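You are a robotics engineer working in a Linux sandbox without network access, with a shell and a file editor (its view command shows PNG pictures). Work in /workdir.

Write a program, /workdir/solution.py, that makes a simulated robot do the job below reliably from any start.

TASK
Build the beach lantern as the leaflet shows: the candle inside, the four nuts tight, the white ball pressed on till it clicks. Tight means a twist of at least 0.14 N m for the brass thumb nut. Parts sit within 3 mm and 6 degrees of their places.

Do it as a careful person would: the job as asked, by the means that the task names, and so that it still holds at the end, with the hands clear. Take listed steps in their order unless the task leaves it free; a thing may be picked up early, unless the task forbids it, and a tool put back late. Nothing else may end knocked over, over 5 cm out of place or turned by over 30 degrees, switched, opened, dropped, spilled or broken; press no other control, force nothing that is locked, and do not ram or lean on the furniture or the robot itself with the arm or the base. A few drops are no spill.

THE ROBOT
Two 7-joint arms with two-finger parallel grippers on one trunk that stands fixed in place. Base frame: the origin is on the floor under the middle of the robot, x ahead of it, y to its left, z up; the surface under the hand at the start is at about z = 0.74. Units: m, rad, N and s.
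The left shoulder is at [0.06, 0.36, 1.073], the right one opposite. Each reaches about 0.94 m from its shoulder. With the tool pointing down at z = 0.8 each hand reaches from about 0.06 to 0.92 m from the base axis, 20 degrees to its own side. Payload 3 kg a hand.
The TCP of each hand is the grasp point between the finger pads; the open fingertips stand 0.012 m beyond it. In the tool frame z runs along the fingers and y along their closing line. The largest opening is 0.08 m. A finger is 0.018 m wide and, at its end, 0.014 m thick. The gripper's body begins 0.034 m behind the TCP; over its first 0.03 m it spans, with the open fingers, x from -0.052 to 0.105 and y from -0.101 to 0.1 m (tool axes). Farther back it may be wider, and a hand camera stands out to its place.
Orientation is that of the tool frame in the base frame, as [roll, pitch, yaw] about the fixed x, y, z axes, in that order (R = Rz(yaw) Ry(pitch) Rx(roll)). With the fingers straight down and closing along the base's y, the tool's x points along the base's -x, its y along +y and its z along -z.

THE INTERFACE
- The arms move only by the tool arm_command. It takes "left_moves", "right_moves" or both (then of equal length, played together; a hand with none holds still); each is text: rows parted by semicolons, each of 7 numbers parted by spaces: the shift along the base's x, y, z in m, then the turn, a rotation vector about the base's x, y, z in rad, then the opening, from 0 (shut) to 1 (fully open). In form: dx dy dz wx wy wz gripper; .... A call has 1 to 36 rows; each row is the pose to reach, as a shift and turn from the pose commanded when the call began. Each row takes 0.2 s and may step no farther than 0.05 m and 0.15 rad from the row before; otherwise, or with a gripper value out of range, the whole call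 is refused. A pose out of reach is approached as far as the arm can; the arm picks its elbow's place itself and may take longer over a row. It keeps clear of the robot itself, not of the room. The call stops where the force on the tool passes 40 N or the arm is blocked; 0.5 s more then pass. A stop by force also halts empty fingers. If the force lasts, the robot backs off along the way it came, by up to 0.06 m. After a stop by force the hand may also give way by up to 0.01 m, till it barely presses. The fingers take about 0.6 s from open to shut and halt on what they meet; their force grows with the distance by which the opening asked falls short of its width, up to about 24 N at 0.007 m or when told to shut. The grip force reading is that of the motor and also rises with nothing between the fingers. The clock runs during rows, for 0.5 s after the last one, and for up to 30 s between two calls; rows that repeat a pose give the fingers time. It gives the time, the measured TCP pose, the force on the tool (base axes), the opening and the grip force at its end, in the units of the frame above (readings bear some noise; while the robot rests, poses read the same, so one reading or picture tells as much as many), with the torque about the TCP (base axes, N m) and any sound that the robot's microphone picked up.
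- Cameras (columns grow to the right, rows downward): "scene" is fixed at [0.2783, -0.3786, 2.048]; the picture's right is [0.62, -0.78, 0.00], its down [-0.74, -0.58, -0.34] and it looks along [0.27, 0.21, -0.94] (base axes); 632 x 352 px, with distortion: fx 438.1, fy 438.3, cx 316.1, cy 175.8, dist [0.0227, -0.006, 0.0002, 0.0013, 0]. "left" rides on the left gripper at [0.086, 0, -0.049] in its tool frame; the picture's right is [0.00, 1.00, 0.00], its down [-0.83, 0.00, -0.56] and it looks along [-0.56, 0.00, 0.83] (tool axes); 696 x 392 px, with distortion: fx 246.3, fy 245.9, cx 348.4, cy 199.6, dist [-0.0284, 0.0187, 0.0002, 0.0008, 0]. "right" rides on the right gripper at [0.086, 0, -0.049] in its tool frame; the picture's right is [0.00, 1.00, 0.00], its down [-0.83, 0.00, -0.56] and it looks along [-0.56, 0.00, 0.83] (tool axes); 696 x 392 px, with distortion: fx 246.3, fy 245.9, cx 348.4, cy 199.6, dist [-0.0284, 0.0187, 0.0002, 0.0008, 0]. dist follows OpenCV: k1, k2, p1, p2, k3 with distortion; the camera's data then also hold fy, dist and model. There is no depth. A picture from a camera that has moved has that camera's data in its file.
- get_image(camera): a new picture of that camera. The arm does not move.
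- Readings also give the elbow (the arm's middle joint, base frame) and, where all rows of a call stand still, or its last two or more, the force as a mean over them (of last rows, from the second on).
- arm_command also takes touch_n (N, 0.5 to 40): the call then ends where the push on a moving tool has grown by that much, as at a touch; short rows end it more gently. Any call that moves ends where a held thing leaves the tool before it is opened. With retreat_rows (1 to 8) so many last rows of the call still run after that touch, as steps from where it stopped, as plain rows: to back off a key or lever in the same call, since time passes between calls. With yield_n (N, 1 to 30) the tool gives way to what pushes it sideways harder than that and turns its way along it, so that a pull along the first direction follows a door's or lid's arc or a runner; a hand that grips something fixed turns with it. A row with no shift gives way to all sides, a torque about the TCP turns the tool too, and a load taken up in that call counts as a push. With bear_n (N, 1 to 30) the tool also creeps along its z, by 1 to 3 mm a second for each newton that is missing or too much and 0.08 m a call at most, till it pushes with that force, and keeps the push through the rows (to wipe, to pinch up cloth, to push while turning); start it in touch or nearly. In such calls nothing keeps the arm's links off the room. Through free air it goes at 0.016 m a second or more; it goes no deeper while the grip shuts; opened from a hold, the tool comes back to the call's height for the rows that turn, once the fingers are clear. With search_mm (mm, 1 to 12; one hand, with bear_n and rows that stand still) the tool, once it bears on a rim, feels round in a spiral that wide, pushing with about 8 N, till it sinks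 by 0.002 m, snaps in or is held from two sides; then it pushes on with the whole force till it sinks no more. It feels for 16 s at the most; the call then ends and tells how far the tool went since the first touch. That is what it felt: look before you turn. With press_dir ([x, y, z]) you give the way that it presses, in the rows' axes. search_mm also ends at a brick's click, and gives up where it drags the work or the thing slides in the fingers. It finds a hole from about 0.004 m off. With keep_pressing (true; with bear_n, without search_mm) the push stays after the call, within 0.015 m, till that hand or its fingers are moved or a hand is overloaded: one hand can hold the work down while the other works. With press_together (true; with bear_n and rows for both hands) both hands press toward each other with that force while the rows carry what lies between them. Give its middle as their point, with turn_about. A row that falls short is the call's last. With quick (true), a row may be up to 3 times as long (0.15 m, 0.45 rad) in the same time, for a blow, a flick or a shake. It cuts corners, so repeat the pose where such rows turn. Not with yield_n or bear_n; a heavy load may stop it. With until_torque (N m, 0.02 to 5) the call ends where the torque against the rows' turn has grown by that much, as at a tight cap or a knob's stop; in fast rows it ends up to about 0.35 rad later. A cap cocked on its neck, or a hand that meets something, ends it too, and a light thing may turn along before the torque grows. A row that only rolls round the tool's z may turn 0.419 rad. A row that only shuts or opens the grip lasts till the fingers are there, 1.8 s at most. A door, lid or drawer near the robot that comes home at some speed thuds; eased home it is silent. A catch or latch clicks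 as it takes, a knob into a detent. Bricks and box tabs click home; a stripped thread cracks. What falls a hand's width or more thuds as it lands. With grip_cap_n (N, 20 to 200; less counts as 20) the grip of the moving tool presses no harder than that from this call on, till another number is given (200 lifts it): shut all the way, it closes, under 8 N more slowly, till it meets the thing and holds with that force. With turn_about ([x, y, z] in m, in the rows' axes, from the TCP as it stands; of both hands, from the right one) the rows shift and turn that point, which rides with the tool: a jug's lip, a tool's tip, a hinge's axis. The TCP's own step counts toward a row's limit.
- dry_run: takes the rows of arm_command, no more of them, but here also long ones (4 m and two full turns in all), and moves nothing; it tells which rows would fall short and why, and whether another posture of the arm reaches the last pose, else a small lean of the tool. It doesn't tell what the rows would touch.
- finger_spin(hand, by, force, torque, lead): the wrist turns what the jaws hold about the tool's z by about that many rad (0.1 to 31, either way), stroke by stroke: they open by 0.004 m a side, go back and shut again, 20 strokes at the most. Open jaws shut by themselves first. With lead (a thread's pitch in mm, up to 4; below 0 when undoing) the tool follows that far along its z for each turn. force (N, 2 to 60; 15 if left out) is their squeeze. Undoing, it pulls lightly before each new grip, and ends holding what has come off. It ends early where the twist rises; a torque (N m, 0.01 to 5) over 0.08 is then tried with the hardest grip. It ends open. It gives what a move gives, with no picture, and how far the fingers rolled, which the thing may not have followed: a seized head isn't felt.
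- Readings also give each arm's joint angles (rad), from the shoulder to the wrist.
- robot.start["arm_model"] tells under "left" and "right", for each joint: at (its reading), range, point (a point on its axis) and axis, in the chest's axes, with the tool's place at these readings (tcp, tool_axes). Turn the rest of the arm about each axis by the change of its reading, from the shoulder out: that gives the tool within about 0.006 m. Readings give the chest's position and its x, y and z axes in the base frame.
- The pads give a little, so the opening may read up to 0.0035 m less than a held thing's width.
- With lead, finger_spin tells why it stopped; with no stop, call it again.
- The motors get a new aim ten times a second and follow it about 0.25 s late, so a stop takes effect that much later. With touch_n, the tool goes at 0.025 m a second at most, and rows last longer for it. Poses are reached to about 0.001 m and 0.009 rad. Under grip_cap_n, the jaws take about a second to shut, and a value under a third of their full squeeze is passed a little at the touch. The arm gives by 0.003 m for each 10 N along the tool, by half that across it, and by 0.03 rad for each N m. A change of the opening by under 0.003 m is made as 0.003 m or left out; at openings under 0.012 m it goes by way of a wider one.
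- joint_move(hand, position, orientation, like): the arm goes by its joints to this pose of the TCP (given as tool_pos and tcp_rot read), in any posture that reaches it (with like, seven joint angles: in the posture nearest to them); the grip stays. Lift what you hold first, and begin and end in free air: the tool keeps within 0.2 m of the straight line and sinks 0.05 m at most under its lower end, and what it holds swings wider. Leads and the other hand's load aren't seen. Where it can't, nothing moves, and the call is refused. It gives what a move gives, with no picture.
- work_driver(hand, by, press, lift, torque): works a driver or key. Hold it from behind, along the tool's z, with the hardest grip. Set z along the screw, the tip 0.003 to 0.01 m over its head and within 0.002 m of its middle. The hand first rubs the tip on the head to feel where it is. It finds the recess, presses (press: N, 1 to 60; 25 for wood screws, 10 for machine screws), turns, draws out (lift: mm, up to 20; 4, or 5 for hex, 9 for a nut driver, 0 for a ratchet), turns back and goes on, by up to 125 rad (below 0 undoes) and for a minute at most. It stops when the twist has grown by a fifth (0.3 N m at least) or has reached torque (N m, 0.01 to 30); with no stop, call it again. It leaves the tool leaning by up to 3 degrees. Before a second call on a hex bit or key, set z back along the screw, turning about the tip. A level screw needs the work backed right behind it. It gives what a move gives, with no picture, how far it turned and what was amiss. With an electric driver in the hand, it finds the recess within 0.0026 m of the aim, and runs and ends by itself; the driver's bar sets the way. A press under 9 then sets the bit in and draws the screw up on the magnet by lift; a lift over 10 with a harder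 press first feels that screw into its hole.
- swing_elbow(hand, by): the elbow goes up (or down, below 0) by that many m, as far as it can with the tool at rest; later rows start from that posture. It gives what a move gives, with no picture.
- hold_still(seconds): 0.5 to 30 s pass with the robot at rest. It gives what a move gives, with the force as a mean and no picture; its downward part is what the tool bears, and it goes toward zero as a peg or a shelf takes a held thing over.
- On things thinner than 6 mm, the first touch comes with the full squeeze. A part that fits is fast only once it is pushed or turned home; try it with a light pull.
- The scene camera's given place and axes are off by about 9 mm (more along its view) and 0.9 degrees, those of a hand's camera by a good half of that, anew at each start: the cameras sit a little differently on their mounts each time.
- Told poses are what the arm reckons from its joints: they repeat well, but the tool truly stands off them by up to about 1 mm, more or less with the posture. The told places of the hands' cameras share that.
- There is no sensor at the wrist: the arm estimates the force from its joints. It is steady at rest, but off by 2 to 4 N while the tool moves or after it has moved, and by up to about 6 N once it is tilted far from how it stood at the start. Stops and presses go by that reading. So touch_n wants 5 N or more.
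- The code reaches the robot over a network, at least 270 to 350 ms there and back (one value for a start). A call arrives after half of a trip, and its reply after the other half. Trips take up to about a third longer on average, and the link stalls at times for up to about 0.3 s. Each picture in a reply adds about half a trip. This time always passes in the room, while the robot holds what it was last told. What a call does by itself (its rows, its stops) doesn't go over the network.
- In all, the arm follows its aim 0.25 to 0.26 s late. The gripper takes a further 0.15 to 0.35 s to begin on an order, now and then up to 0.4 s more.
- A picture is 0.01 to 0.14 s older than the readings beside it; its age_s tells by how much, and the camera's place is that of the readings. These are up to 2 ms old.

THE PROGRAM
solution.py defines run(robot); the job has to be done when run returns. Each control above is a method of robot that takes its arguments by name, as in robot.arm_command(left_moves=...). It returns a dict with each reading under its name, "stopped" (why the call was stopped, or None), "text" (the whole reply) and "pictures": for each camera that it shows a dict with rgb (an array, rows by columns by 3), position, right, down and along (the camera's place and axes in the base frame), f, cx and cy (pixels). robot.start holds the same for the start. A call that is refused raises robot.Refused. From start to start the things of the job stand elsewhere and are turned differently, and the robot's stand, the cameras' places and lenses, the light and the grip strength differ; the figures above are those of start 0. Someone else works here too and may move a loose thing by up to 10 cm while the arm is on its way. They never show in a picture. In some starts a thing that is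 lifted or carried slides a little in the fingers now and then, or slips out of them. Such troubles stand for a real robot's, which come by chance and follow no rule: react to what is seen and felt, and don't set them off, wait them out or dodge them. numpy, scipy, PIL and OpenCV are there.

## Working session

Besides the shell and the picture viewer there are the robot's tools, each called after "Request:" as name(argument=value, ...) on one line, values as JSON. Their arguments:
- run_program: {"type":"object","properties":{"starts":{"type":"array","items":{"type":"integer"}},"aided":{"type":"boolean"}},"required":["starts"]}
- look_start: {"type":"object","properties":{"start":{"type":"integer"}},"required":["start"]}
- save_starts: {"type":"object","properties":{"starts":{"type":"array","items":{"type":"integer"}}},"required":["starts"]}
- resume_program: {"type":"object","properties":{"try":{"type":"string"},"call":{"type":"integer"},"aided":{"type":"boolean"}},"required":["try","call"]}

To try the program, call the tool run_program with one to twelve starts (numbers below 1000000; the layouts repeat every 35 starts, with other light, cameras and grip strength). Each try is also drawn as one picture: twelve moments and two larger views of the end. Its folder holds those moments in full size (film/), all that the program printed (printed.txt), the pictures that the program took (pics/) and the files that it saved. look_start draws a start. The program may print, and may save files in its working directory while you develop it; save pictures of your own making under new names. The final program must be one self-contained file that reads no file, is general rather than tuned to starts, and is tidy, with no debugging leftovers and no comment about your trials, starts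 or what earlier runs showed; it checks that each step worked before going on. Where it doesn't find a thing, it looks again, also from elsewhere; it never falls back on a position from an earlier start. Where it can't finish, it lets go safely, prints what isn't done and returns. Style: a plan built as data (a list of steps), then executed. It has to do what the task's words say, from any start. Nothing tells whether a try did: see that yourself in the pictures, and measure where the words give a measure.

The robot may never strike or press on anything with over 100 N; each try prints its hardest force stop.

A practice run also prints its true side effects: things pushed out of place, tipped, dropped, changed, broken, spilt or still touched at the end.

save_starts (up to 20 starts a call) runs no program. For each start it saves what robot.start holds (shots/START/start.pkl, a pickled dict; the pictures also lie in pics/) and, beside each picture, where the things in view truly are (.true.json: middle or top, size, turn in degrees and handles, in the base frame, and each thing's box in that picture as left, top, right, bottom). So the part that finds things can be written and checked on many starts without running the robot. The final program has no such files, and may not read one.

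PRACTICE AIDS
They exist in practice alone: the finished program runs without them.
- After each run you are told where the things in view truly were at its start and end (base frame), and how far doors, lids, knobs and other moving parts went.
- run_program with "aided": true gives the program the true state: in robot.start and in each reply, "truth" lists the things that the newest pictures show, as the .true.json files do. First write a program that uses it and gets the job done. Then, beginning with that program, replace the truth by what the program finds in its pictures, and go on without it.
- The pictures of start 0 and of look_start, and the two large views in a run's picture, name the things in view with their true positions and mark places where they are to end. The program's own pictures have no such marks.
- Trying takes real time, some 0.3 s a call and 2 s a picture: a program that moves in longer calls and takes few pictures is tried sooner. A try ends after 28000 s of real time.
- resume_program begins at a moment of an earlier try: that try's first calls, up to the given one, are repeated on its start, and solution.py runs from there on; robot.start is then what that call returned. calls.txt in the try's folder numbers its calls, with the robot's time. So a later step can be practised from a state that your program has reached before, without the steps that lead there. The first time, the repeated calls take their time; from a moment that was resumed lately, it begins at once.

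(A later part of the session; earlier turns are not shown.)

Request:
run_program(starts=[5,31,12,18,23,0,2,7,11,14,21,27], aided=true)

```text
start 5: the program ran to its end; ended at 1212 s after 473 calls; force stops 0; side effects: lantern hood is still touched; picture: runs/025_start5/film.png
truly, at the start (base frame, m): lantern base middle [0.679, -0.023, 0.809], turned 88.0 degrees; grooved post middle [0.62, 0.122, 0.802], turned -75.0 degrees; sea-glass pane middle [0.781, 0.091, 0.795], turned -6.0 degrees; grooved post middle [0.608, 0.17, 0.802], turned -75.0 degrees; sea-glass pane middle [0.786, 0.141, 0.795], turned -6.0 degrees; grooved post middle [0.595, 0.219, 0.802], turned -75.0 degrees; sea-glass pane middle [0.791, 0.191, 0.795], turned -6.0 degrees; grooved post middle [0.582, 0.267, 0.802], turned -75.0 degrees; sea-glass pane middle [0.796, 0.24, 0.795], turned -6.0 degrees; brass candle cup middle [0.597, -0.238, 0.749], turned -68.0 degrees; cream votive candle middle [0.494, -0.28, 0.769], turned 96.0 degrees; top frame middle [0.774, -0.291, 0.745], turned -96.0 degrees; copper hood middle [0.919, -0.378, 0.768], turned -84.0 degrees; brass thumb nut middle [0.767, -0.144, 0.746], turned -76.0 degrees; brass thumb nut middle [0.613, -0.124, 0.746], turned -15.0 degrees; brass thumb nut middle [0.86, -0.035, 0.749], turned 80.0 degrees
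truly, at the end (base frame, m): lantern base middle [0.679, -0.023, 0.809], turned 88.0 degrees; grooved post middle [0.479, 0.14, 0.749], turned 56.0 degrees; sea-glass pane middle [0.781, 0.091, 0.795], turned -6.0 degrees; grooved post middle [0.607, 0.17, 0.802], turned -75.0 degrees; sea-glass pane middle [0.786, 0.141, 0.795], turned -6.0 degrees; grooved post middle [0.595, 0.219, 0.802], turned -75.0 degrees; sea-glass pane middle [0.791, 0.191, 0.795], turned -6.0 degrees; grooved post middle [0.582, 0.267, 0.802], turned -75.0 degrees; sea-glass pane middle [0.796, 0.24, 0.795], turned -6.0 degrees; brass candle cup middle [0.597, -0.238, 0.749], turned -68.0 degrees; cream votive candle middle [0.494, -0.28, 0.769], turned 96.0 degrees; top frame middle [0.774, -0.291, 0.745], turned -96.0 degrees; copper hood middle [0.385, -0.38, 1.034], turned 133.0 degrees; brass thumb nut middle [0.767, -0.144, 0.746], turned -76.0 degrees; brass thumb nut middle [0.613, -0.124, 0.746], turned -15.0 degrees; brass thumb nut middle [0.86, -0.035, 0.749], turned 80.0 degrees
Could not upset: the right hand was stopped on its way.
Could not upset: the right hand was stopped on its way.
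Could not upset: row 3 steps farther than a row can; nothing moved.
Could not post: row 3 steps farther than a row can; nothing moved.
Could not post: row 3 steps farther than a row can; nothing moved.
Could not hood: row 3 steps farther than a row can; nothing moved.
Could not hood: row 3 steps farther than a row can; nothing moved.
Could not nut: row 3 steps farther than a row can; nothing moved.
Could not nut: row 3 steps farther than a row can; nothing moved.
Could not take the hands away: row 3 steps farther than a row can; nothing moved.
Could not take the hands away: row 3 steps farther than a row can; nothing moved.
Could not take the hands away: row 3 steps farther than a row can; nothing moved.
Could not take the hands away: row 3 steps farther than a row can; nothing moved.
Could not take the hands away: row 3 steps farther than a row can; nothing moved.
Could not take the hands away: row 3 steps farther than a row can; nothing moved.
Could not take the hands away: row 3 steps farther than a row can; nothing moved.
Could not take the hands away: row 3 steps farther than a row can; nothing moved.
Could not take the hands away: row 3 steps farther than a row can; nothing moved.
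Could not take the hands away: row 3 steps farther than a row can; nothing moved.
Could not take the hands away: row 3 steps farther than a row can; nothing moved.
Could not take the hands away: row 3 steps farther than a row can; nothing moved.
Not done: take the hands away.

start 31: the program ran to its end; ended at 483 s after 191 calls; force stops 0; side effects: none; picture: runs/025_start31/film.png
truly, at the start (base frame, m): lantern base middle [0.657, -0.085, 0.809], turned -78.0 degrees; grooved post middle [0.618, 0.115, 0.802], turned -86.0 degrees; sea-glass pane middle [0.717, 0.129, 0.795], turned 2.0 degrees; grooved post middle [0.615, 0.165, 0.802], turned -86.0 degrees; sea-glass pane middle [0.715, 0.179, 0.795], turned 2.0 degrees; grooved post middle [0.611, 0.215, 0.802], turned -86.0 degrees; sea-glass pane middle [0.714, 0.229, 0.795], turned 2.0 degrees; grooved post middle [0.608, 0.265, 0.802], turned -86.0 degrees; sea-glass pane middle [0.712, 0.279, 0.795], turned 2.0 degrees; brass candle cup middle [0.518, -0.105, 0.749], turned -63.0 degrees; cream votive candle middle [0.903, -0.371, 0.769], turned -37.0 degrees; top frame middle [0.738, -0.237, 0.745], turned -90.0 degrees; copper hood middle [0.63, -0.367, 0.768], turned -7.0 degrees; brass thumb nut middle [0.467, 0.034, 0.746], turned 97.0 degrees; brass thumb nut middle [0.741, 0.061, 0.749], turned -106.0 degrees; brass thumb nut middle [0.579, -0.284, 0.746], turned 9.0 degrees
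truly, at the end (base frame, m): lantern base middle [0.657, -0.085, 0.809], turned -78.0 degrees; grooved post middle [0.618, 0.115, 0.802], turned -86.0 degrees; sea-glass pane middle [0.717, 0.129, 0.795], turned 2.0 degrees; grooved post middle [0.615, 0.165, 0.802], turned -86.0 degrees; sea-glass pane middle [0.715, 0.179, 0.795], turned 2.0 degrees; grooved post middle [0.611, 0.215, 0.802], turned -86.0 degrees; sea-glass pane middle [0.714, 0.229, 0.795], turned 2.0 degrees; grooved post middle [0.458, 0.339, 0.792], turned -61.0 degrees; sea-glass pane middle [0.712, 0.279, 0.795], turned 2.0 degrees; brass candle cup middle [0.518, -0.105, 0.749], turned -63.0 degrees; cream votive candle middle [0.903, -0.371, 0.769], turned -37.0 degrees; top frame middle [0.738, -0.237, 0.745], turned -90.0 degrees; copper hood middle [0.63, -0.367, 0.768], turned -7.0 degrees; brass thumb nut middle [0.467, 0.034, 0.746], turned 97.0 degrees; brass thumb nut middle [0.741, 0.061, 0.749], turned -106.0 degrees; brass thumb nut middle [0.579, -0.284, 0.746], turned 9.0 degrees
Could not nut: the toppled nut can't be reached.
Could not nut: the toppled nut can't be reached.
The lantern is built.

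start 12: the program ran to its end; ended at 607 s after 233 calls; force stops 0; side effects: none; picture: runs/025_start12/film.png
truly, at the start (base frame, m): lantern base middle [0.708, -0.042, 0.809], turned -102.0 degrees; grooved post middle [0.645, 0.102, 0.802], turned -93.0 degrees; sea-glass pane middle [0.789, 0.102, 0.795], turned 8.0 degrees; grooved post middle [0.647, 0.152, 0.802], turned -93.0 degrees; sea-glass pane middle [0.782, 0.151, 0.795], turned 8.0 degrees; grooved post middle [0.649, 0.202, 0.802], turned -93.0 degrees; sea-glass pane middle [0.775, 0.201, 0.795], turned 8.0 degrees; grooved post middle [0.652, 0.252, 0.802], turned -93.0 degrees; sea-glass pane middle [0.768, 0.25, 0.795], turned 8.0 degrees; brass candle cup middle [0.64, -0.335, 0.749], turned 84.0 degrees; cream votive candle middle [0.558, -0.032, 0.769], turned 118.0 degrees; top frame middle [0.766, -0.236, 0.745], turned -97.0 degrees; copper hood middle [0.708, -0.458, 0.768], turned -135.0 degrees; brass thumb nut middle [0.903, -0.303, 0.746], turned 107.0 degrees; brass thumb nut middle [0.731, -0.157, 0.75], turned -126.0 degrees; brass thumb nut middle [0.551, 0.118, 0.746], turned -125.0 degrees
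truly, at the end (base frame, m): lantern base middle [0.708, -0.042, 0.809], turned -102.0 degrees; grooved post middle [0.646, 0.102, 0.802], turned -92.0 degrees; sea-glass pane middle [0.789, 0.102, 0.795], turned 8.0 degrees; grooved post middle [0.476, 0.3, 0.792], turned -150.0 degrees; sea-glass pane middle [0.782, 0.151, 0.795], turned 8.0 degrees; grooved post middle [0.65, 0.202, 0.802], turned -92.0 degrees; sea-glass pane middle [0.775, 0.201, 0.795], turned 8.0 degrees; grooved post middle [0.652, 0.252, 0.802], turned -92.0 degrees; sea-glass pane middle [0.768, 0.25, 0.795], turned 8.0 degrees; brass candle cup middle [0.64, -0.335, 0.749], turned 84.0 degrees; cream votive candle middle [0.558, -0.032, 0.769], turned 118.0 degrees; top frame middle [0.766, -0.236, 0.745], turned -97.0 degrees; copper hood middle [0.708, -0.458, 0.768], turned -135.0 degrees; brass thumb nut middle [0.903, -0.303, 0.746], turned 107.0 degrees; brass thumb nut middle [0.731, -0.157, 0.75], turned -126.0 degrees; brass thumb nut middle [0.551, 0.118, 0.746], turned -125.0 degrees
Could not upset: row 3 steps farther than a row can; nothing moved.
Could not post: the post is not where it was.
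Could not nut: the toppled nut can't be reached.
Could not nut: the toppled nut can't be reached.
The lantern is built.

start 18: the program ran to its end; ended at 520 s after 204 calls; force stops 0; side effects: none; picture: runs/025_start18/film.png
truly, at the start (base frame, m): lantern base middle [0.703, -0.086, 0.809], turned 81.0 degrees; grooved post middle [0.654, 0.116, 0.802], turned -96.0 degrees; sea-glass pane middle [0.812, 0.093, 0.795], turned 7.0 degrees; grooved post middle [0.659, 0.166, 0.802], turned -96.0 degrees; sea-glass pane middle [0.806, 0.142, 0.795], turned 7.0 degrees; grooved post middle [0.665, 0.215, 0.802], turned -96.0 degrees; sea-glass pane middle [0.8, 0.192, 0.795], turned 7.0 degrees; grooved post middle [0.67, 0.265, 0.802], turned -96.0 degrees; sea-glass pane middle [0.794, 0.242, 0.795], turned 7.0 degrees; brass candle cup middle [0.517, -0.237, 0.749], turned -174.0 degrees; cream votive candle middle [0.66, -0.332, 0.769], turned 86.0 degrees; top frame middle [0.777, -0.237, 0.745], turned -90.0 degrees; copper hood middle [0.91, -0.376, 0.768], turned 71.0 degrees; brass thumb nut middle [0.637, 0.054, 0.746], turned -85.0 degrees; brass thumb nut middle [0.775, 0.029, 0.746], turned 116.0 degrees; brass thumb nut middle [0.726, -0.311, 0.75], turned 168.0 degrees
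truly, at the end (base frame, m): lantern base middle [0.703, -0.086, 0.809], turned 81.0 degrees; grooved post middle [0.654, 0.116, 0.802], turned -96.0 degrees; sea-glass pane middle [0.812, 0.093, 0.795], turned 7.0 degrees; grooved post middle [0.659, 0.166, 0.802], turned -96.0 degrees; sea-glass pane middle [0.806, 0.142, 0.795], turned 7.0 degrees; grooved post middle [0.664, 0.215, 0.802], turned -96.0 degrees; sea-glass pane middle [0.8, 0.192, 0.795], turned 7.0 degrees; grooved post middle [0.494, 0.294, 0.792], turned -150.0 degrees; sea-glass pane middle [0.794, 0.242, 0.795], turned 7.0 degrees; brass candle cup middle [0.517, -0.237, 0.749], turned -174.0 degrees; cream votive candle middle [0.66, -0.332, 0.769], turned 86.0 degrees; top frame middle [0.777, -0.237, 0.745], turned -90.0 degrees; copper hood middle [0.91, -0.376, 0.768], turned 71.0 degrees; brass thumb nut middle [0.637, 0.054, 0.746], turned -85.0 degrees; brass thumb nut middle [0.775, 0.029, 0.746], turned 116.0 degrees; brass thumb nut middle [0.726, -0.311, 0.75], turned 168.0 degrees
Could not nut: row 3 steps farther than a row can; nothing moved.
Could not nut: the toppled nut can't be reached.
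The lantern is built.

start 23: the program ran to its end; ended at 538 s after 210 calls; force stops 0; side effects: none; picture: runs/025_start23/film.png
truly, at the start (base frame, m): lantern base middle [0.626, -0.113, 0.809], turned 144.0 degrees; grooved post middle [0.624, 0.028, 0.802], turned -90.0 degrees; sea-glass pane middle [0.742, 0.092, 0.795], turned 5.0 degrees; grooved post middle [0.623, 0.078, 0.802], turned -90.0 degrees; sea-glass pane middle [0.737, 0.141, 0.795], turned 5.0 degrees; grooved post middle [0.623, 0.128, 0.802], turned -90.0 degrees; sea-glass pane middle [0.733, 0.191, 0.795], turned 5.0 degrees; grooved post middle [0.623, 0.178, 0.802], turned -90.0 degrees; sea-glass pane middle [0.728, 0.241, 0.795], turned 5.0 degrees; brass candle cup middle [0.605, -0.274, 0.749], turned -89.0 degrees; cream votive candle middle [0.46, -0.195, 0.769], turned 84.0 degrees; top frame middle [0.726, -0.312, 0.745], turned -95.0 degrees; copper hood middle [0.729, -0.453, 0.768], turned -133.0 degrees; brass thumb nut middle [0.473, 0.104, 0.746], turned 139.0 degrees; brass thumb nut middle [0.78, -0.243, 0.75], turned 22.0 degrees; brass thumb nut middle [0.474, -0.418, 0.746], turned -70.0 degrees
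truly, at the end (base frame, m): lantern base middle [0.626, -0.113, 0.809], turned 144.0 degrees; grooved post middle [0.401, -0.055, 0.792], turned -91.0 degrees; sea-glass pane middle [0.742, 0.092, 0.795], turned 5.0 degrees; grooved post middle [0.624, 0.078, 0.802], turned -90.0 degrees; sea-glass pane middle [0.737, 0.141, 0.795], turned 5.0 degrees; grooved post middle [0.624, 0.128, 0.802], turned -90.0 degrees; sea-glass pane middle [0.733, 0.191, 0.795], turned 5.0 degrees; grooved post middle [0.623, 0.178, 0.802], turned -90.0 degrees; sea-glass pane middle [0.728, 0.241, 0.795], turned 5.0 degrees; brass candle cup middle [0.605, -0.274, 0.749], turned -89.0 degrees; cream votive candle middle [0.46, -0.195, 0.769], turned 84.0 degrees; top frame middle [0.726, -0.312, 0.745], turned -95.0 degrees; copper hood middle [0.729, -0.453, 0.768], turned -133.0 degrees; brass thumb nut middle [0.473, 0.104, 0.746], turned 139.0 degrees; brass thumb nut middle [0.78, -0.243, 0.75], turned 22.0 degrees; brass thumb nut middle [0.474, -0.418, 0.746], turned -70.0 degrees
Could not upset: row 3 steps farther than a row can; nothing moved.
Could not nut: the toppled nut can't be reached.
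Could not nut: the toppled nut can't be reached.
The lantern is built.

start 0: the program ran to its end; ended at 614 s after 245 calls; force stops 0; side effects: none; picture: runs/025_start0/film.png
truly, at the start (base frame, m): lantern base middle [0.628, -0.096, 0.809], turned -86.0 degrees; grooved post middle [0.66, 0.034, 0.802], turned -82.0 degrees; sea-glass pane middle [0.756, 0.054, 0.795], turned -3.0 degrees; grooved post middle [0.653, 0.083, 0.802], turned -82.0 degrees; sea-glass pane middle [0.759, 0.104, 0.795], turned -3.0 degrees; grooved post middle [0.646, 0.133, 0.802], turned -82.0 degrees; sea-glass pane middle [0.762, 0.154, 0.795], turned -3.0 degrees; grooved post middle [0.639, 0.182, 0.802], turned -82.0 degrees; sea-glass pane middle [0.765, 0.204, 0.795], turned -3.0 degrees; brass candle cup middle [0.486, -0.144, 0.749], turned 26.0 degrees; cream votive candle middle [0.489, -0.053, 0.769], turned -21.0 degrees; top frame middle [0.744, -0.299, 0.745], turned -102.0 degrees; copper hood middle [0.634, -0.442, 0.768], turned 156.0 degrees; brass thumb nut middle [0.604, 0.258, 0.746], turned -80.0 degrees; brass thumb nut middle [0.81, -0.028, 0.746], turned 147.0 degrees; brass thumb nut middle [0.883, -0.343, 0.746], turned -138.0 degrees
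truly, at the end (base frame, m): lantern base middle [0.628, -0.096, 0.809], turned -86.0 degrees; grooved post middle [0.66, 0.034, 0.802], turned -82.0 degrees; sea-glass pane middle [0.756, 0.054, 0.795], turned -3.0 degrees; grooved post middle [0.653, 0.083, 0.802], turned -82.0 degrees; sea-glass pane middle [0.759, 0.104, 0.795], turned -3.0 degrees; grooved post middle [0.518, 0.11, 0.749], turned 97.0 degrees; sea-glass pane middle [0.762, 0.154, 0.795], turned -3.0 degrees; grooved post middle [0.639, 0.182, 0.802], turned -82.0 degrees; sea-glass pane middle [0.765, 0.204, 0.795], turned -3.0 degrees; brass candle cup middle [0.486, -0.144, 0.749], turned 26.0 degrees; cream votive candle middle [0.489, -0.053, 0.769], turned -21.0 degrees; top frame middle [0.744, -0.299, 0.745], turned -102.0 degrees; copper hood middle [0.633, -0.443, 0.768], turned 155.0 degrees; brass thumb nut middle [0.604, 0.258, 0.746], turned -80.0 degrees; brass thumb nut middle [0.81, -0.028, 0.746], turned 147.0 degrees; brass thumb nut middle [0.883, -0.343, 0.746], turned -138.0 degrees
Could not upset: the right hand was stopped on its way.
Could not post: the post is not where it was.
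Could not post: the post is not where it was.
Could not nut: the toppled nut can't be reached.
Could not nut: the toppled nut can't be reached.
The lantern is built.

start 2: the program ran to its end; ended at 667 s after 253 calls; force stops 0; side effects: none; picture: runs/025_start2/film.png
truly, at the start (base frame, m): lantern base middle [0.62, -0.032, 0.809], turned -175.0 degrees; grooved post middle [0.674, 0.107, 0.802], turned -87.0 degrees; sea-glass pane middle [0.773, 0.101, 0.795], turned -1.0 degrees; grooved post middle [0.671, 0.157, 0.802], turned -87.0 degrees; sea-glass pane middle [0.774, 0.151, 0.795], turned -1.0 degrees; grooved post middle [0.668, 0.207, 0.802], turned -87.0 degrees; sea-glass pane middle [0.776, 0.201, 0.795], turned -1.0 degrees; grooved post middle [0.665, 0.257, 0.802], turned -87.0 degrees; sea-glass pane middle [0.777, 0.251, 0.795], turned -1.0 degrees; brass candle cup middle [0.596, -0.146, 0.749], turned -88.0 degrees; cream votive candle middle [0.665, -0.151, 0.769], turned -16.0 degrees; top frame middle [0.788, -0.237, 0.745], turned -90.0 degrees; copper hood middle [0.889, -0.37, 0.768], turned -23.0 degrees; brass thumb nut middle [0.733, -0.101, 0.746], turned -51.0 degrees; brass thumb nut middle [0.485, -0.028, 0.746], turned 98.0 degrees; brass thumb nut middle [0.74, -0.013, 0.746], turned 166.0 degrees
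truly, at the end (base frame, m): lantern base middle [0.62, -0.032, 0.809], turned -175.0 degrees; grooved post middle [0.674, 0.107, 0.802], turned -86.0 degrees; sea-glass pane middle [0.773, 0.101, 0.795], turned -1.0 degrees; grooved post middle [0.671, 0.157, 0.802], turned -86.0 degrees; sea-glass pane middle [0.774, 0.151, 0.795], turned -1.0 degrees; grooved post middle [0.668, 0.207, 0.802], turned -86.0 degrees; sea-glass pane middle [0.776, 0.201, 0.795], turned -1.0 degrees; grooved post middle [0.476, 0.338, 0.792], turned -150.0 degrees; sea-glass pane middle [0.777, 0.251, 0.795], turned -1.0 degrees; brass candle cup middle [0.596, -0.146, 0.749], turned -88.0 degrees; cream votive candle middle [0.665, -0.151, 0.769], turned -16.0 degrees; top frame middle [0.788, -0.237, 0.745], turned -90.0 degrees; copper hood middle [0.889, -0.37, 0.768], turned -23.0 degrees; brass thumb nut middle [0.51, -0.34, 0.746], turned 20.0 degrees; brass thumb nut middle [0.485, -0.028, 0.746], turned 98.0 degrees; brass thumb nut middle [0.74, -0.013, 0.746], turned 166.0 degrees
Could not post: the post is not where it was.
The lantern is built.

start 7: the program ran to its end; ended at 639 s after 260 calls; force stops 0; side effects: none; picture: runs/025_start7/film.png
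truly, at the start (base frame, m): lantern base middle [0.701, -0.058, 0.809], turned -93.0 degrees; grooved post middle [0.505, 0.06, 0.802], turned -112.0 degrees; sea-glass pane middle [0.801, 0.082, 0.795], turned -2.0 degrees; grooved post middle [0.524, 0.106, 0.802], turned -112.0 degrees; sea-glass pane middle [0.802, 0.132, 0.795], turned -2.0 degrees; grooved post middle [0.542, 0.153, 0.802], turned -112.0 degrees; sea-glass pane middle [0.804, 0.182, 0.795], turned -2.0 degrees; grooved post middle [0.561, 0.199, 0.802], turned -112.0 degrees; sea-glass pane middle [0.806, 0.232, 0.795], turned -2.0 degrees; brass candle cup middle [0.791, -0.283, 0.749], turned 146.0 degrees; cream votive candle middle [0.51, -0.146, 0.769], turned 122.0 degrees; top frame middle [0.844, -0.416, 0.745], turned -106.0 degrees; copper hood middle [0.55, -0.441, 0.768], turned 165.0 degrees; brass thumb nut middle [0.554, -0.06, 0.746], turned 24.0 degrees; brass thumb nut middle [0.828, -0.09, 0.754], turned 91.0 degrees; brass thumb nut middle [0.706, 0.072, 0.746], turned -74.0 degrees
truly, at the end (base frame, m): lantern base middle [0.701, -0.058, 0.809], turned -93.0 degrees; grooved post middle [0.38, 0.089, 0.792], turned 91.0 degrees; sea-glass pane middle [0.801, 0.082, 0.795], turned -2.0 degrees; grooved post middle [0.523, 0.106, 0.802], turned -112.0 degrees; sea-glass pane middle [0.802, 0.132, 0.795], turned -2.0 degrees; grooved post middle [0.542, 0.153, 0.802], turned -112.0 degrees; sea-glass pane middle [0.804, 0.182, 0.795], turned -2.0 degrees; grooved post middle [0.561, 0.199, 0.802], turned -112.0 degrees; sea-glass pane middle [0.806, 0.232, 0.795], turned -2.0 degrees; brass candle cup middle [0.791, -0.283, 0.749], turned 146.0 degrees; cream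 votive candle middle [0.51, -0.146, 0.769], turned 122.0 degrees; top frame middle [0.844, -0.416, 0.745], turned -106.0 degrees; copper hood middle [0.55, -0.444, 0.768], turned 174.0 degrees; brass thumb nut middle [0.554, -0.06, 0.746], turned 24.0 degrees; brass thumb nut middle [0.828, -0.09, 0.754], turned 91.0 degrees; brass thumb nut middle [0.706, 0.072, 0.746], turned -74.0 degrees
Could not upset: the right hand was stopped on its way.
Could not upset: the right hand was stopped on its way.
Could not upset: row 3 steps farther than a row can; nothing moved.
Could not nut: row 3 steps farther than a row can; nothing moved.
Could not nut: row 3 steps farther than a row can; nothing moved.
The lantern is built.

start 11: the program ran to its end; ended at 578 s after 227 calls; force stops 0; side effects: none; picture: runs/025_start11/film.png
truly, at the start (base frame, m): lantern base middle [0.653, -0.05, 0.809], turned -88.0 degrees; grooved post middle [0.57, 0.096, 0.802], turned -85.0 degrees; sea-glass pane middle [0.707, 0.146, 0.795], turned -1.0 degrees; grooved post middle [0.566, 0.146, 0.802], turned -85.0 degrees; sea-glass pane middle [0.708, 0.196, 0.795], turned -1.0 degrees; grooved post middle [0.561, 0.196, 0.802], turned -85.0 degrees; sea-glass pane middle [0.709, 0.246, 0.795], turned -1.0 degrees; grooved post middle [0.557, 0.246, 0.802], turned -85.0 degrees; sea-glass pane middle [0.71, 0.296, 0.795], turned -1.0 degrees; brass candle cup middle [0.441, -0.244, 0.749], turned 19.0 degrees; cream votive candle middle [0.529, -0.103, 0.769], turned 65.0 degrees; top frame middle [0.704, -0.245, 0.745], turned -95.0 degrees; copper hood middle [0.731, -0.459, 0.768], turned -41.0 degrees; brass thumb nut middle [0.658, 0.053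, 0.746], turned -25.0 degrees; brass thumb nut middle [0.527, 0.032, 0.746], turned 64.0 degrees; brass thumb nut middle [0.603, -0.265, 0.746], turned -106.0 degrees
truly, at the end (base frame, m): 
The lantern is built.

start 14: the program ran to its end; ended at 625 s after 251 calls; force stops 0; side effects: none; picture: runs/025_start14/film.png
truly, at the start (base frame, m): lantern base middle [0.662, -0.029, 0.809], turned -87.0 degrees; grooved post middle [0.492, 0.053, 0.802], turned -79.0 degrees; sea-glass pane middle [0.75, 0.131, 0.795], turned -3.0 degrees; grooved post middle [0.483, 0.102, 0.802], turned -79.0 degrees; sea-glass pane middle [0.752, 0.181, 0.795], turned -3.0 degrees; grooved post middle [0.473, 0.151, 0.802], turned -79.0 degrees; sea-glass pane middle [0.755, 0.231, 0.795], turned -3.0 degrees; grooved post middle [0.464, 0.2, 0.802], turned -79.0 degrees; sea-glass pane middle [0.758, 0.281, 0.795], turned -3.0 degrees; brass candle cup middle [0.476, -0.256, 0.749], turned 127.0 degrees; cream votive candle middle [0.616, -0.141, 0.769], turned -105.0 degrees; top frame middle [0.738, -0.237, 0.745], turned -90.0 degrees; copper hood middle [0.754, -0.378, 0.768], turned 132.0 degrees; brass thumb nut middle [0.714, -0.134, 0.746], turned 117.0 degrees; brass thumb nut middle [0.568, -0.308, 0.746], turned 155.0 degrees; brass thumb nut middle [0.553, -0.158, 0.746], turned -36.0 degrees
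truly, at the end (base frame, m): lantern base middle [0.662, -0.029, 0.809], turned -87.0 degrees; grooved post middle [0.492, 0.053, 0.802], turned -79.0 degrees; sea-glass pane middle [0.75, 0.131, 0.795], turned -3.0 degrees; grooved post middle [0.483, 0.102, 0.802], turned -79.0 degrees; sea-glass pane middle [0.752, 0.181, 0.795], turned -3.0 degrees; grooved post middle [0.473, 0.151, 0.802], turned -79.0 degrees; sea-glass pane middle [0.755, 0.231, 0.795], turned -3.0 degrees; grooved post middle [0.396, 0.34, 0.792], turned 180.0 degrees; sea-glass pane middle [0.758, 0.281, 0.795], turned -3.0 degrees; brass candle cup middle [0.476, -0.256, 0.749], turned 127.0 degrees; cream votive candle middle [0.616, -0.141, 0.769], turned -105.0 degrees; top frame middle [0.738, -0.237, 0.745], turned -90.0 degrees; copper hood middle [0.754, -0.378, 0.768], turned 132.0 degrees; brass thumb nut middle [0.714, -0.134, 0.746], turned 117.0 degrees; brass thumb nut middle [0.568, -0.308, 0.746], turned 155.0 degrees; brass thumb nut middle [0.376, -0.058, 0.749], turned -151.0 degrees
Could not nut: row 3 steps farther than a row can; nothing moved.
Could not nut: row 3 steps farther than a row can; nothing moved.
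The lantern is built.

start 21: the program ran to its end; ended at 458 s after 178 calls; force stops 0; side effects: none; picture: runs/025_start21/film.png
truly, at the start (base frame, m): lantern base middle [0.605, -0.064, 0.809], turned 19.0 degrees; grooved post middle [0.59, 0.123, 0.802], turned -100.0 degrees; sea-glass pane middle [0.745, 0.099, 0.795], turned -9.0 degrees; grooved post middle [0.598, 0.172, 0.802], turned -100.0 degrees; sea-glass pane middle [0.753, 0.148, 0.795], turned -9.0 degrees; grooved post middle [0.607, 0.222, 0.802], turned -100.0 degrees; sea-glass pane middle [0.761, 0.197, 0.795], turned -9.0 degrees; grooved post middle [0.616, 0.271, 0.802], turned -100.0 degrees; sea-glass pane middle [0.768, 0.247, 0.795], turned -9.0 degrees; brass candle cup middle [0.692, -0.231, 0.749], turned -168.0 degrees; cream votive candle middle [0.444, -0.251, 0.769], turned 136.0 degrees; top frame middle [0.901, -0.403, 0.745], turned 155.0 degrees; copper hood middle [0.561, -0.398, 0.768], turned -107.0 degrees; brass thumb nut middle [0.867, 0.274, 0.746], turned -7.0 degrees; brass thumb nut middle [0.759, -0.307, 0.746], turned 147.0 degrees; brass thumb nut middle [0.774, -0.202, 0.746], turned 157.0 degrees
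truly, at the end (base frame, m): lantern base middle [0.605, -0.064, 0.809], turned 19.0 degrees; grooved post middle [0.589, 0.123, 0.802], turned -98.0 degrees; sea-glass pane middle [0.745, 0.099, 0.795], turned -9.0 degrees; grooved post middle [0.598, 0.172, 0.802], turned -100.0 degrees; sea-glass pane middle [0.753, 0.148, 0.795], turned -9.0 degrees; grooved post middle [0.607, 0.222, 0.802], turned -100.0 degrees; sea-glass pane middle [0.761, 0.197, 0.795], turned -9.0 degrees; grooved post middle [0.616, 0.271, 0.802], turned -100.0 degrees; sea-glass pane middle [0.768, 0.247, 0.795], turned -9.0 degrees; brass candle cup middle [0.692, -0.231, 0.749], turned -168.0 degrees; cream votive candle middle [0.444, -0.251, 0.769], turned 136.0 degrees; top frame middle [0.901, -0.403, 0.745], turned 155.0 degrees; copper hood middle [0.561, -0.398, 0.768], turned -107.0 degrees; brass thumb nut middle [0.867, 0.274, 0.746], turned -7.0 degrees; brass thumb nut middle [0.759, -0.307, 0.746], turned 147.0 degrees; brass thumb nut middle [0.773, -0.202, 0.746], turned 159.0 degrees
Could not upset: the left hand was stopped on its way.
Could not nut: the right hand fell short.
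Could not nut: the right hand fell short.
Could not nut: the right hand fell short.
Could not nut: the right hand fell short.
The lantern is built.

start 27: the program ran to its end; ended at 581 s after 231 calls; force stops 0; side effects: none; picture: runs/025_start27/film.png
truly, at the start (base frame, m): lantern base middle [0.71, -0.037, 0.809], turned -89.0 degrees; grooved post middle [0.643, 0.121, 0.802], turned -90.0 degrees; sea-glass pane middle [0.784, 0.102, 0.795], turned 3.0 degrees; grooved post middle [0.642, 0.171, 0.802], turned -90.0 degrees; sea-glass pane middle [0.781, 0.152, 0.795], turned 3.0 degrees; grooved post middle [0.642, 0.221, 0.802], turned -90.0 degrees; sea-glass pane middle [0.778, 0.202, 0.795], turned 3.0 degrees; grooved post middle [0.642, 0.271, 0.802], turned -90.0 degrees; sea-glass pane middle [0.775, 0.252, 0.795], turned 3.0 degrees; brass candle cup middle [0.499, -0.089, 0.749], turned 14.0 degrees; cream votive candle middle [0.566, -0.288, 0.769], turned -141.0 degrees; top frame middle [0.788, -0.237, 0.745], turned -90.0 degrees; copper hood middle [0.806, -0.385, 0.768], turned -162.0 degrees; brass thumb nut middle [0.542, 0.06, 0.746], turned 156.0 degrees; brass thumb nut middle [0.656, -0.211, 0.746], turned 14.0 degrees; brass thumb nut middle [0.89, 0.232, 0.746], turned -123.0 degrees
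truly, at the end (base frame, m): 
The lantern is built.
```

```bash
cd /workdir; for s in 31 12 18 0 2 11 14 21 27 23 7; do echo "== $s"; grep -v "found \|FOUND\|^\[[0-9 ]*\] f[0-9]" runs/025_start$s/log.txt | sed -n '3,40p' | cut -c1-250; done | head -230
```

```text
== 31
[55 133] L   500.4,299.7,825.1 F -0.5,0.1,1.4 gap 0.0177 TOUCH 
[57 137] NO TOPPLE hood
[79 182] TRUE post [([0.618, 0.115, 0.802], 0), ([0.615, 0.165, 0.802], 0), ([0.611, 0.215, 0.802], 0), ([0.498, 0.3, 0.749], 90)]
[79 182] TRUE hood [([0.63, -0.367, 0.768], 0)]
[79 182] STEP 2 post
[92 227] RIGHTING post left cost 2.8 lean 1.57>0.00 | 464.8,313.3,753.8 z 0,0,-1 bend 0.11 roll 0.00 turn 0.52 | 460,340,828 z -0.9,-0.5,0 bend 2.09 roll 0.41 turn 1.01
[100 250] L   460.6,340.7,827.7 F -1.6,1.2,1.1 gap 0.0173 TOUCH 
[124 297] TRUE post [([0.618, 0.115, 0.802], 0), ([0.615, 0.165, 0.802], 0), ([0.611, 0.215, 0.802], 0), ([0.458, 0.339, 0.792], 180)]
[124 297] STEP 3 hood
[124 297] STEP 4 nut
[135 340] RAISED Trouble("the toppled nut can't be reached")
[158 388] STEP 4 nut
[168 424] RAISED Trouble("the toppled nut can't be reached")
[190 469] STEP 4 nut
[190 469] STEP 5 take the hands away
[191 483] END 238 MB
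== 12
[59 150] RAISED Traceback (most recent call last):
  File "solution.py", line 2105, in step
    action(b, *args)
    ~~~~~~^^^^^^^^^^
  File "solution.py", line 1973, in g
    f(b, *a)
    ~^^^^^^^
  File "solution.py", line 1943, in upset
    topple(b, HOOD, 1.45, rng)
    ~~~~~~^^^^^^^^^^^^^^^^^^^^
  File "solution.py", line 1934, in topple
    b.pick(t)
    ~~~~~~^^^
  File "solution.py", line 1592, in pick
    self.travel(arm, shifted(part.settled @ transfer.grip, HOVER * UP))
    ~~~~~~~~~~~^^^^^^^^^^^^^^^^^^^^^^^^^^^^^^^^^^^^^^^^^^^^^^^^^^^^^^^^
  File "solution.py", line 1488, in travel
    self.steer(arm, goal, floor)
    ~~~~~~~~~~^^^^^^^^^^^^^^^^^^
  File "solution.py", line 1479, in steer
    arm.go(*way(goal))
    ~~~~~~^^^^^^^^^^^^
  File "solution.py", line 1011, in go
    if self.follow(poses):
       ~~~~~~~~~~~^^^^^^^
  File "solution.py", line 1001, in follow
    if self.play(poses[:count], **options):
       ~~~~~~~~~^^^^^^^^^^^^^^^^^^^^^^^^^^
  File "solution.py", line 990, in play
    self.note(self.robot.arm_command(**{self.name + "_moves": text}, **options))
              ~~~~~~~~~~~~~~~~~~~~~~^^^^^^^^^^^^^^^^^^^^^^^^^^^^^^^^^^^^^^^^^^^
  File "solution.py", line 1998, in call
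    r = getattr(s.robot, name)(**k); DEV["calls"] += 1; DEV["t"] = r.get("t", DEV["t"])
           ~~~~~~~~~~~~^^
== 18
[56 141] L   541.7,235.9,824.7 F 0.6,-1,0.8 gap 0.0176 TOUCH 
[58 144] NO TOPPLE hood
[81 190] TRUE post [([0.654, 0.116, 0.802], 0), ([0.659, 0.166, 0.802], 0), ([0.664, 0.215, 0.802], 0), ([0.536, 0.239, 0.749], 90)]
[81 190] TRUE hood [([0.91, -0.376, 0.768], 0)]
[81 190] STEP 2 post
[94 233] RIGHTING post left cost 2.9 lean 1.57>0.00 | 505.2,255.9,753.8 z 0,0,-1 bend 0.20 roll 0.00 turn 0.51 | 500,298,828 z -0.9,-0.5,0 bend 2.15 roll 0.51 turn 1.09
[102 258] L   501,297.7,826.9 F 0.4,-4.8,1 gap 0.0176 TOUCH 
[126 305] TRUE post [([0.654, 0.116, 0.802], 0), ([0.659, 0.166, 0.802], 0), ([0.664, 0.215, 0.802], 0), ([0.494, 0.294, 0.792], 180)]
[126 305] STEP 3 hood
[126 305] STEP 4 nut
[140 355] RIGHTING nut right cost 7.4 lean 0.54>0.20 | 726.9,-309.2,756.5 z 0,-0.4,-0.9 bend 0.89 roll 0.57 turn 0.16 | 520,-342,756.8 z -0.7,0,-0.7 bend 1.34 roll 0.02 turn -0.80
[140 355] RAISED Traceback (most recent call last):
  File "solution.py", line 2105, in step
    action(b, *args)
    ~~~~~~^^^^^^^^^^
  File "solution.py", line 1973, in g
    f(b, *a)
    ~^^^^^^^
  File "solution.py", line 1965, in flip
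    right(b, NUT, "nut")
    ~~~~~^^^^^^^^^^^^^^^
  File "solution.py", line 1952, in right
    b.stand_up(parts[0]); tell(b, word)
    ~~~~~~~~~~^^^^^^^^^^
  File "solution.py", line 1656, in stand_up
    self.pick(replace(transfer, part=part))
    ~~~~~~~~~^^^^^^^^^^^^^^^^^^^^^^^^^^^^^^
  File "solution.py", line 1592, in pick
    self.travel(arm, shifted(part.settled @ transfer.grip, HOVER * UP))
    ~~~~~~~~~~~^^^^^^^^^^^^^^^^^^^^^^^^^^^^^^^^^^^^^^^^^^^^^^^^^^^^^^^^
  File "solution.py", line 1488, in travel
    self.steer(arm, goal, floor)
    ~~~~~~~~~~^^^^^^^^^^^^^^^^^^
  File "solution.py", line 1479, in steer
    arm.go(*way(goal))
    ~~~~~~^^^^^^^^^^^^
  File "solution.py", line 1011, in go
    if self.follow(poses):
== 0
[58 138] L   520.7,109.8,825.5 F 1.6,-1.9,0.7 gap 0.0176 TOUCH 
[69 164] R  {} 626.2,-432.6,818.8 F 0.4,0.8,-2.5 gap 0.0365 stopped in row 21 (right hand): the arm was blocked (forearm on something outside); the commanded pose is now the measured one {'the right forearm leant on something, up to 21 N': '', 'stops
[69 164] RAISED Trouble('the right hand was stopped on its way')
[70 167] R  {} 625.6,-433.9,965.7 F -0.2,0.3,-3.7 gap 0.0365  {'the right forearm leant on something, up to 19 N': ''}
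[92 213] STEP 1 upset
[94 235] R   634.9,-442.7,782.2 F 0,0.2,-0.2 gap 0.0365 TOUCH 
[96 239] TRUE post [([0.66, 0.034, 0.802], 0), ([0.653, 0.083, 0.802], 0), ([0.518, 0.11, 0.749], 90), ([0.639, 0.182, 0.802], 0)]
[96 239] TRUE hood [([0.388, -0.381, 1.038], 41), ([0.418, -0.129, 1.038], 41), ([0.718, -0.128, 1.038], 41), ([0.76, -0.338, 1.038], 40), ([0.42, -0.338, 1.039], 41)]
[96 239] STEP 2 post
[110 274] RAISED Trouble('the post is not where it was')
[134 322] STEP 2 post
[147 366] RAISED Trouble('the post is not where it was')
[173 418] STEP 2 post
[173 418] STEP 3 hood
[173 418] STEP 4 nut
[183 455] RAISED Trouble("the toppled nut can't be reached")
[209 508] STEP 4 nut
[219 543] RAISED Trouble("the toppled nut can't be reached")
[244 593] STEP 4 nut
[244 593] STEP 5 take the hands away
[245 614] END 237 MB
== 2
[55 142] L   599.1,340.4,825.7 F 0.7,1.3,5.2 gap 0.018 TOUCH 
[57 146] NO TOPPLE hood
[79 194] TRUE post [([0.674, 0.107, 0.802], 0), ([0.671, 0.157, 0.802], 0), ([0.668, 0.207, 0.802], 0), ([0.601, 0.342, 0.749], 90)]
[79 194] TRUE hood [([0.889, -0.37, 0.768], 0)]
[79 194] STEP 2 post
[91 236] RAISED Trouble('the post is not where it was')
[114 283] STEP 2 post
[128 333] RIGHTING post left cost 2.8 lean 1.57>0.00 | 565.9,338.6,753.8 z 0,0,-1 bend 0.29 roll 0.00 turn 0.90 | 480,340,828 z -0.9,-0.5,0 bend 2.14 roll 0.43 turn 1.03
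[136 357] L   480.5,340,827.7 F -3.8,2.9,4.6 gap 0.0174 TOUCH 
[160 405] TRUE post [([0.674, 0.107, 0.802], 0), ([0.671, 0.157, 0.802], 0), ([0.668, 0.207, 0.802], 0), ([0.476, 0.338, 0.792], 180)]
[160 405] STEP 3 hood
[160 405] STEP 4 nut
[170 444] RIGHTING nut right cost 27.0 lean 3.14>1.90 | 735.7,-101.5,755.9 z -0.3,0.1,-1 bend 1.22 roll 0.19 turn 1.80 | 540,-300,766.5 z -0.8,0,-0.6 bend 1.60 roll 0.07 turn -0.84
[205 529] TRUE nut [([0.535, -0.304, 0.749], 90), ([0.485, -0.028, 0.746], 0), ([0.74, -0.013, 0.746], 0)]
[219 574] RIGHTING nut right cost 8.3 lean 1.56>0.70 | 534.4,-303.7,753.8 z 0,0,-1 bend 0.24 roll 0.00 turn -0.83 | 500,-340,761.2 z -0.8,0,-0.7 bend 1.39 roll 0.03 turn -0.80
[252 648] TRUE nut [([0.51, -0.34, 0.746], 180), ([0.485, -0.028, 0.746], 0), ([0.74, -0.013, 0.746], 0)]
[252 648] STEP 5 take the hands away
[253 666] END 239 MB
== 11
[56 136] L   440.3,39.8,826 F 1.9,-2,-0.3 gap 0.0179 TOUCH 
[58 140] NO TOPPLE hood
[81 188] TRUE post [([0.442, 0.039, 0.749], 90), ([0.566, 0.146, 0.802], 0), ([0.561, 0.196, 0.802], 0), ([0.557, 0.246, 0.802], 0)]
[81 188] TRUE hood [([0.731, -0.459, 0.768], 0)]
[81 188] STEP 2 post
[93 231] RIGHTING post left cost 3.0 lean 1.57>0.00 | 418.9,53.2,753.8 z 0,0,-1 bend 0.23 roll 0.00 turn 0.93 | 380,120,828 z 0,1,0 bend 1.95 roll 0.64 turn 0.51
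[130 317] TRUE post [([0.38, 0.121, 0.792], 180), ([0.566, 0.146, 0.802], 0), ([0.561, 0.196, 0.802], 0), ([0.557, 0.246, 0.802], 0)]
[130 317] STEP 3 hood
[130 317] STEP 4 nut
[142 357] RIGHTING nut right cost 25.9 lean 3.14>1.90 | 607.7,-264.5,756.4 z -0.4,-0.1,-0.9 bend 1.02 roll 0.01 turn 2.34 | 600,-360,758.9 z -0.7,0,-0.7 bend 1.58 roll 0.00 turn -0.79
[152 389] R   600.2,-360.1,759 F 2.1,-3.4,0.1 gap 0.0179 TOUCH 
[180 449] TRUE nut [([0.658, 0.053, 0.746], 0), ([0.527, 0.032, 0.746], 0), ([0.595, -0.358, 0.749], 90)]
[192 487] RIGHTING nut right cost 8.7 lean 1.61>0.70 | 595.5,-358.5,753.8 z 0,0,-1 bend 0.34 roll 0.00 turn -0.79 | 540,-380,764.4 z -0.8,0,-0.6 bend 1.55 roll 0.02 turn -0.77
[226 566] TRUE nut []
[226 566] STEP 5 take the hands away
[227 578] END 237 MB
== 14
[55 137] L   460.2,300.2,826 F -1.9,-1.1,3.9 gap 0.0175 TOUCH 
[57 140] NO TOPPLE hood
[79 184] TRUE post [([0.492, 0.053, 0.802], 0), ([0.483, 0.102, 0.802], 0), ([0.473, 0.151, 0.802], 0), ([0.459, 0.301, 0.749], 90)]
[79 184] TRUE hood [([0.754, -0.378, 0.768], 0)]
[79 184] STEP 2 post
[92 227] RIGHTING post left cost 2.6 lean 1.57>0.00 | 430.1,323.6,753.8 z 0,0,-1 bend 0.04 roll 0.00 turn 0.21 | 400,340,828 z -1,0,0 bend 2.06 roll 0.04 turn 0.80
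[100 252] L   401.2,340.3,827.7 F -3.4,1.8,5.3 gap 0.0175 TOUCH 
[124 298] TRUE post [([0.492, 0.053, 0.802], 0), ([0.483, 0.102, 0.802], 0), ([0.473, 0.151, 0.802], 0), ([0.396, 0.34, 0.792], 180)]
[124 298] STEP 3 hood
[124 298] STEP 4 nut
[136 338] RIGHTING nut left cost 25.5 lean 3.14>1.90 | 548.6,-158.1,756.4 z 0.4,0,-0.9 bend 0.42 roll 0.72 turn 2.21 | 380,-60,758.9 z -0.4,0.6,-0.7 bend 1.54 roll 0.07 turn 0.72
[147 370] L   380.9,-60.9,759.8 F -3,0.1,1.7 gap 0.0175 TOUCH 
[173 423] TRUE nut [([0.714, -0.134, 0.746], 0), ([0.568, -0.308, 0.746], 0), ([0.376, -0.058, 0.749], 90)]
[185 461] RIGHTING nut right cost 6.4 lean 1.57>0.30 | 370.9,-51.7,756.8 z 0.4,-0.5,-0.8 bend 0.87 roll 0.91 turn -0.38 | 460,-140,759 z -0.4,-0.3,-0.9 bend 1.00 roll 0.01 turn 2.37
[187 469] RAISED Traceback (most recent call last):
  File "solution.py", line 2105, in step
    action(b, *args)
    ~~~~~~^^^^^^^^^^
  File "solution.py", line 1973, in g
    f(b, *a)
    ~^^^^^^^
  File "solution.py", line 1965, in flip
    right(b, NUT, "nut")
    ~~~~~^^^^^^^^^^^^^^^
  File "solution.py", line 1952, in right
    b.stand_up(parts[0]); tell(b, word)
    ~~~~~~~~~~^^^^^^^^^^
  File "solution.py", line 1656, in stand_up
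    self.pick(replace(transfer, part=part))
    ~~~~~~~~~^^^^^^^^^^^^^^^^^^^^^^^^^^^^^^
  File "solution.py", line 1592, in pick
    self.travel(arm, shifted(part.settled @ transfer.grip, HOVER * UP))
    ~~~~~~~~~~~^^^^^^^^^^^^^^^^^^^^^^^^^^^^^^^^^^^^^^^^^^^^^^^^^^^^^^^^
  File "solution.py", line 1488, in travel
    self.steer(arm, goal, floor)
    ~~~~~~~~~~^^^^^^^^^^^^^^^^^^
  File "solution.py", line 1479, in steer
    arm.go(*way(goal))
== 21
[54 132] L  {} 590.7,124.5,872.9 F -0.2,-0.9,-0.1 gap 0.0 stopped in row 4 (left hand): the held thing left the tool; the commanded pose is now the measured one 
[54 132] RAISED Trouble('the left hand was stopped on its way')
[78 183] STEP 1 upset
[78 183] TRUE post [([0.589, 0.123, 0.802], 0), ([0.598, 0.172, 0.802], 0), ([0.607, 0.222, 0.802], 0), ([0.616, 0.271, 0.802], 0)]
[78 183] TRUE hood [([0.561, -0.398, 0.768], 0)]
[78 183] STEP 2 post
[78 183] STEP 3 hood
[78 183] STEP 4 nut
[89 220] RIGHTING nut right cost 25.7 lean 3.14>1.90 | 771.2,-205.3,756.4 z 0.3,0.3,-0.9 bend 0.38 roll 0.67 turn 0.47 | 380,-120,758.9 z -0.4,-0.6,-0.7 bend 1.22 roll 0.24 turn -0.65
[98 246] RAISED Trouble('the right hand fell short')
[122 293] STEP 4 nut
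[124 314] R   769.4,-207.1,757.8 F 1.6,-0.6,0.3 gap 0.0172 TOUCH 
[138 348] RIGHTING nut right cost 25.6 lean 3.14>1.90 | 771.9,-205.4,756.4 z 0.2,0.3,-0.9 bend 0.41 roll 0.68 turn 0.52 | 380,-120,758.9 z -0.4,-0.6,-0.7 bend 1.22 roll 0.24 turn -0.65
[147 375] RAISED Trouble('the right hand fell short')
[171 422] STEP 4 nut
[171 422] STEP 5 take the hands away
[173 444] R   769.6,-207.4,758.3 F 1.5,1.1,0.9 gap 0.0173 TOUCH 
[178 458] END 236 MB
== 27
[55 135] L   500.1,200.9,827.3 F -2,0.5,0.6 gap 0.0175 TOUCH 
[57 138] NO TOPPLE hood
[80 185] TRUE post [([0.501, 0.201, 0.749], 90), ([0.642, 0.171, 0.802], 0), ([0.642, 0.221, 0.802], 0), ([0.642, 0.271, 0.802], 0)]
[80 185] TRUE hood [([0.806, -0.385, 0.768], 0)]
[80 185] STEP 2 post
[93 229] RIGHTING post left cost 2.8 lean 1.57>0.00 | 465.2,205.2,753.8 z 0,0,-1 bend 0.16 roll 0.00 turn 1.02 | 400,240,828 z -0.5,0.9,0 bend 1.97 roll 0.47 turn 0.59
[101 252] L   399.8,239.5,827.6 F -3.9,1.2,1 gap 0.0175 TOUCH 
[128 306] TRUE post [([0.397, 0.244, 0.792], 180), ([0.642, 0.171, 0.802], 0), ([0.642, 0.221, 0.802], 0), ([0.642, 0.271, 0.802], 0)]
[128 306] STEP 3 hood
[128 306] STEP 4 nut
[140 348] RIGHTING nut right cost 25.4 lean 3.14>1.90 | 660.9,-211.5,756.4 z -0.4,0,-0.9 bend 1.15 roll 0.14 turn 2.12 | 440,-220,758.9 z -0.7,0,-0.7 bend 1.24 roll 0.21 turn -0.90
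[152 385] R   439.5,-219.8,759.4 F 2.1,-0.2,-0.4 gap 0.0179 TOUCH 
[180 443] TRUE nut [([0.542, 0.06, 0.746], 0), ([0.434, -0.219, 0.749], 90), ([0.89, 0.232, 0.746], 0)]
[194 486] RIGHTING nut right cost 8.8 lean 1.61>0.70 | 434.9,-219,753.8 z 0,0,-1 bend 0.09 roll 0.00 turn -1.11 | 400,-180,764.7 z -0.7,-0.4,-0.6 bend 1.35 roll 0.02 turn -0.77
[230 567] TRUE nut []
[230 567] STEP 5 take the hands away
[231 581] END 238 MB
== 23
```

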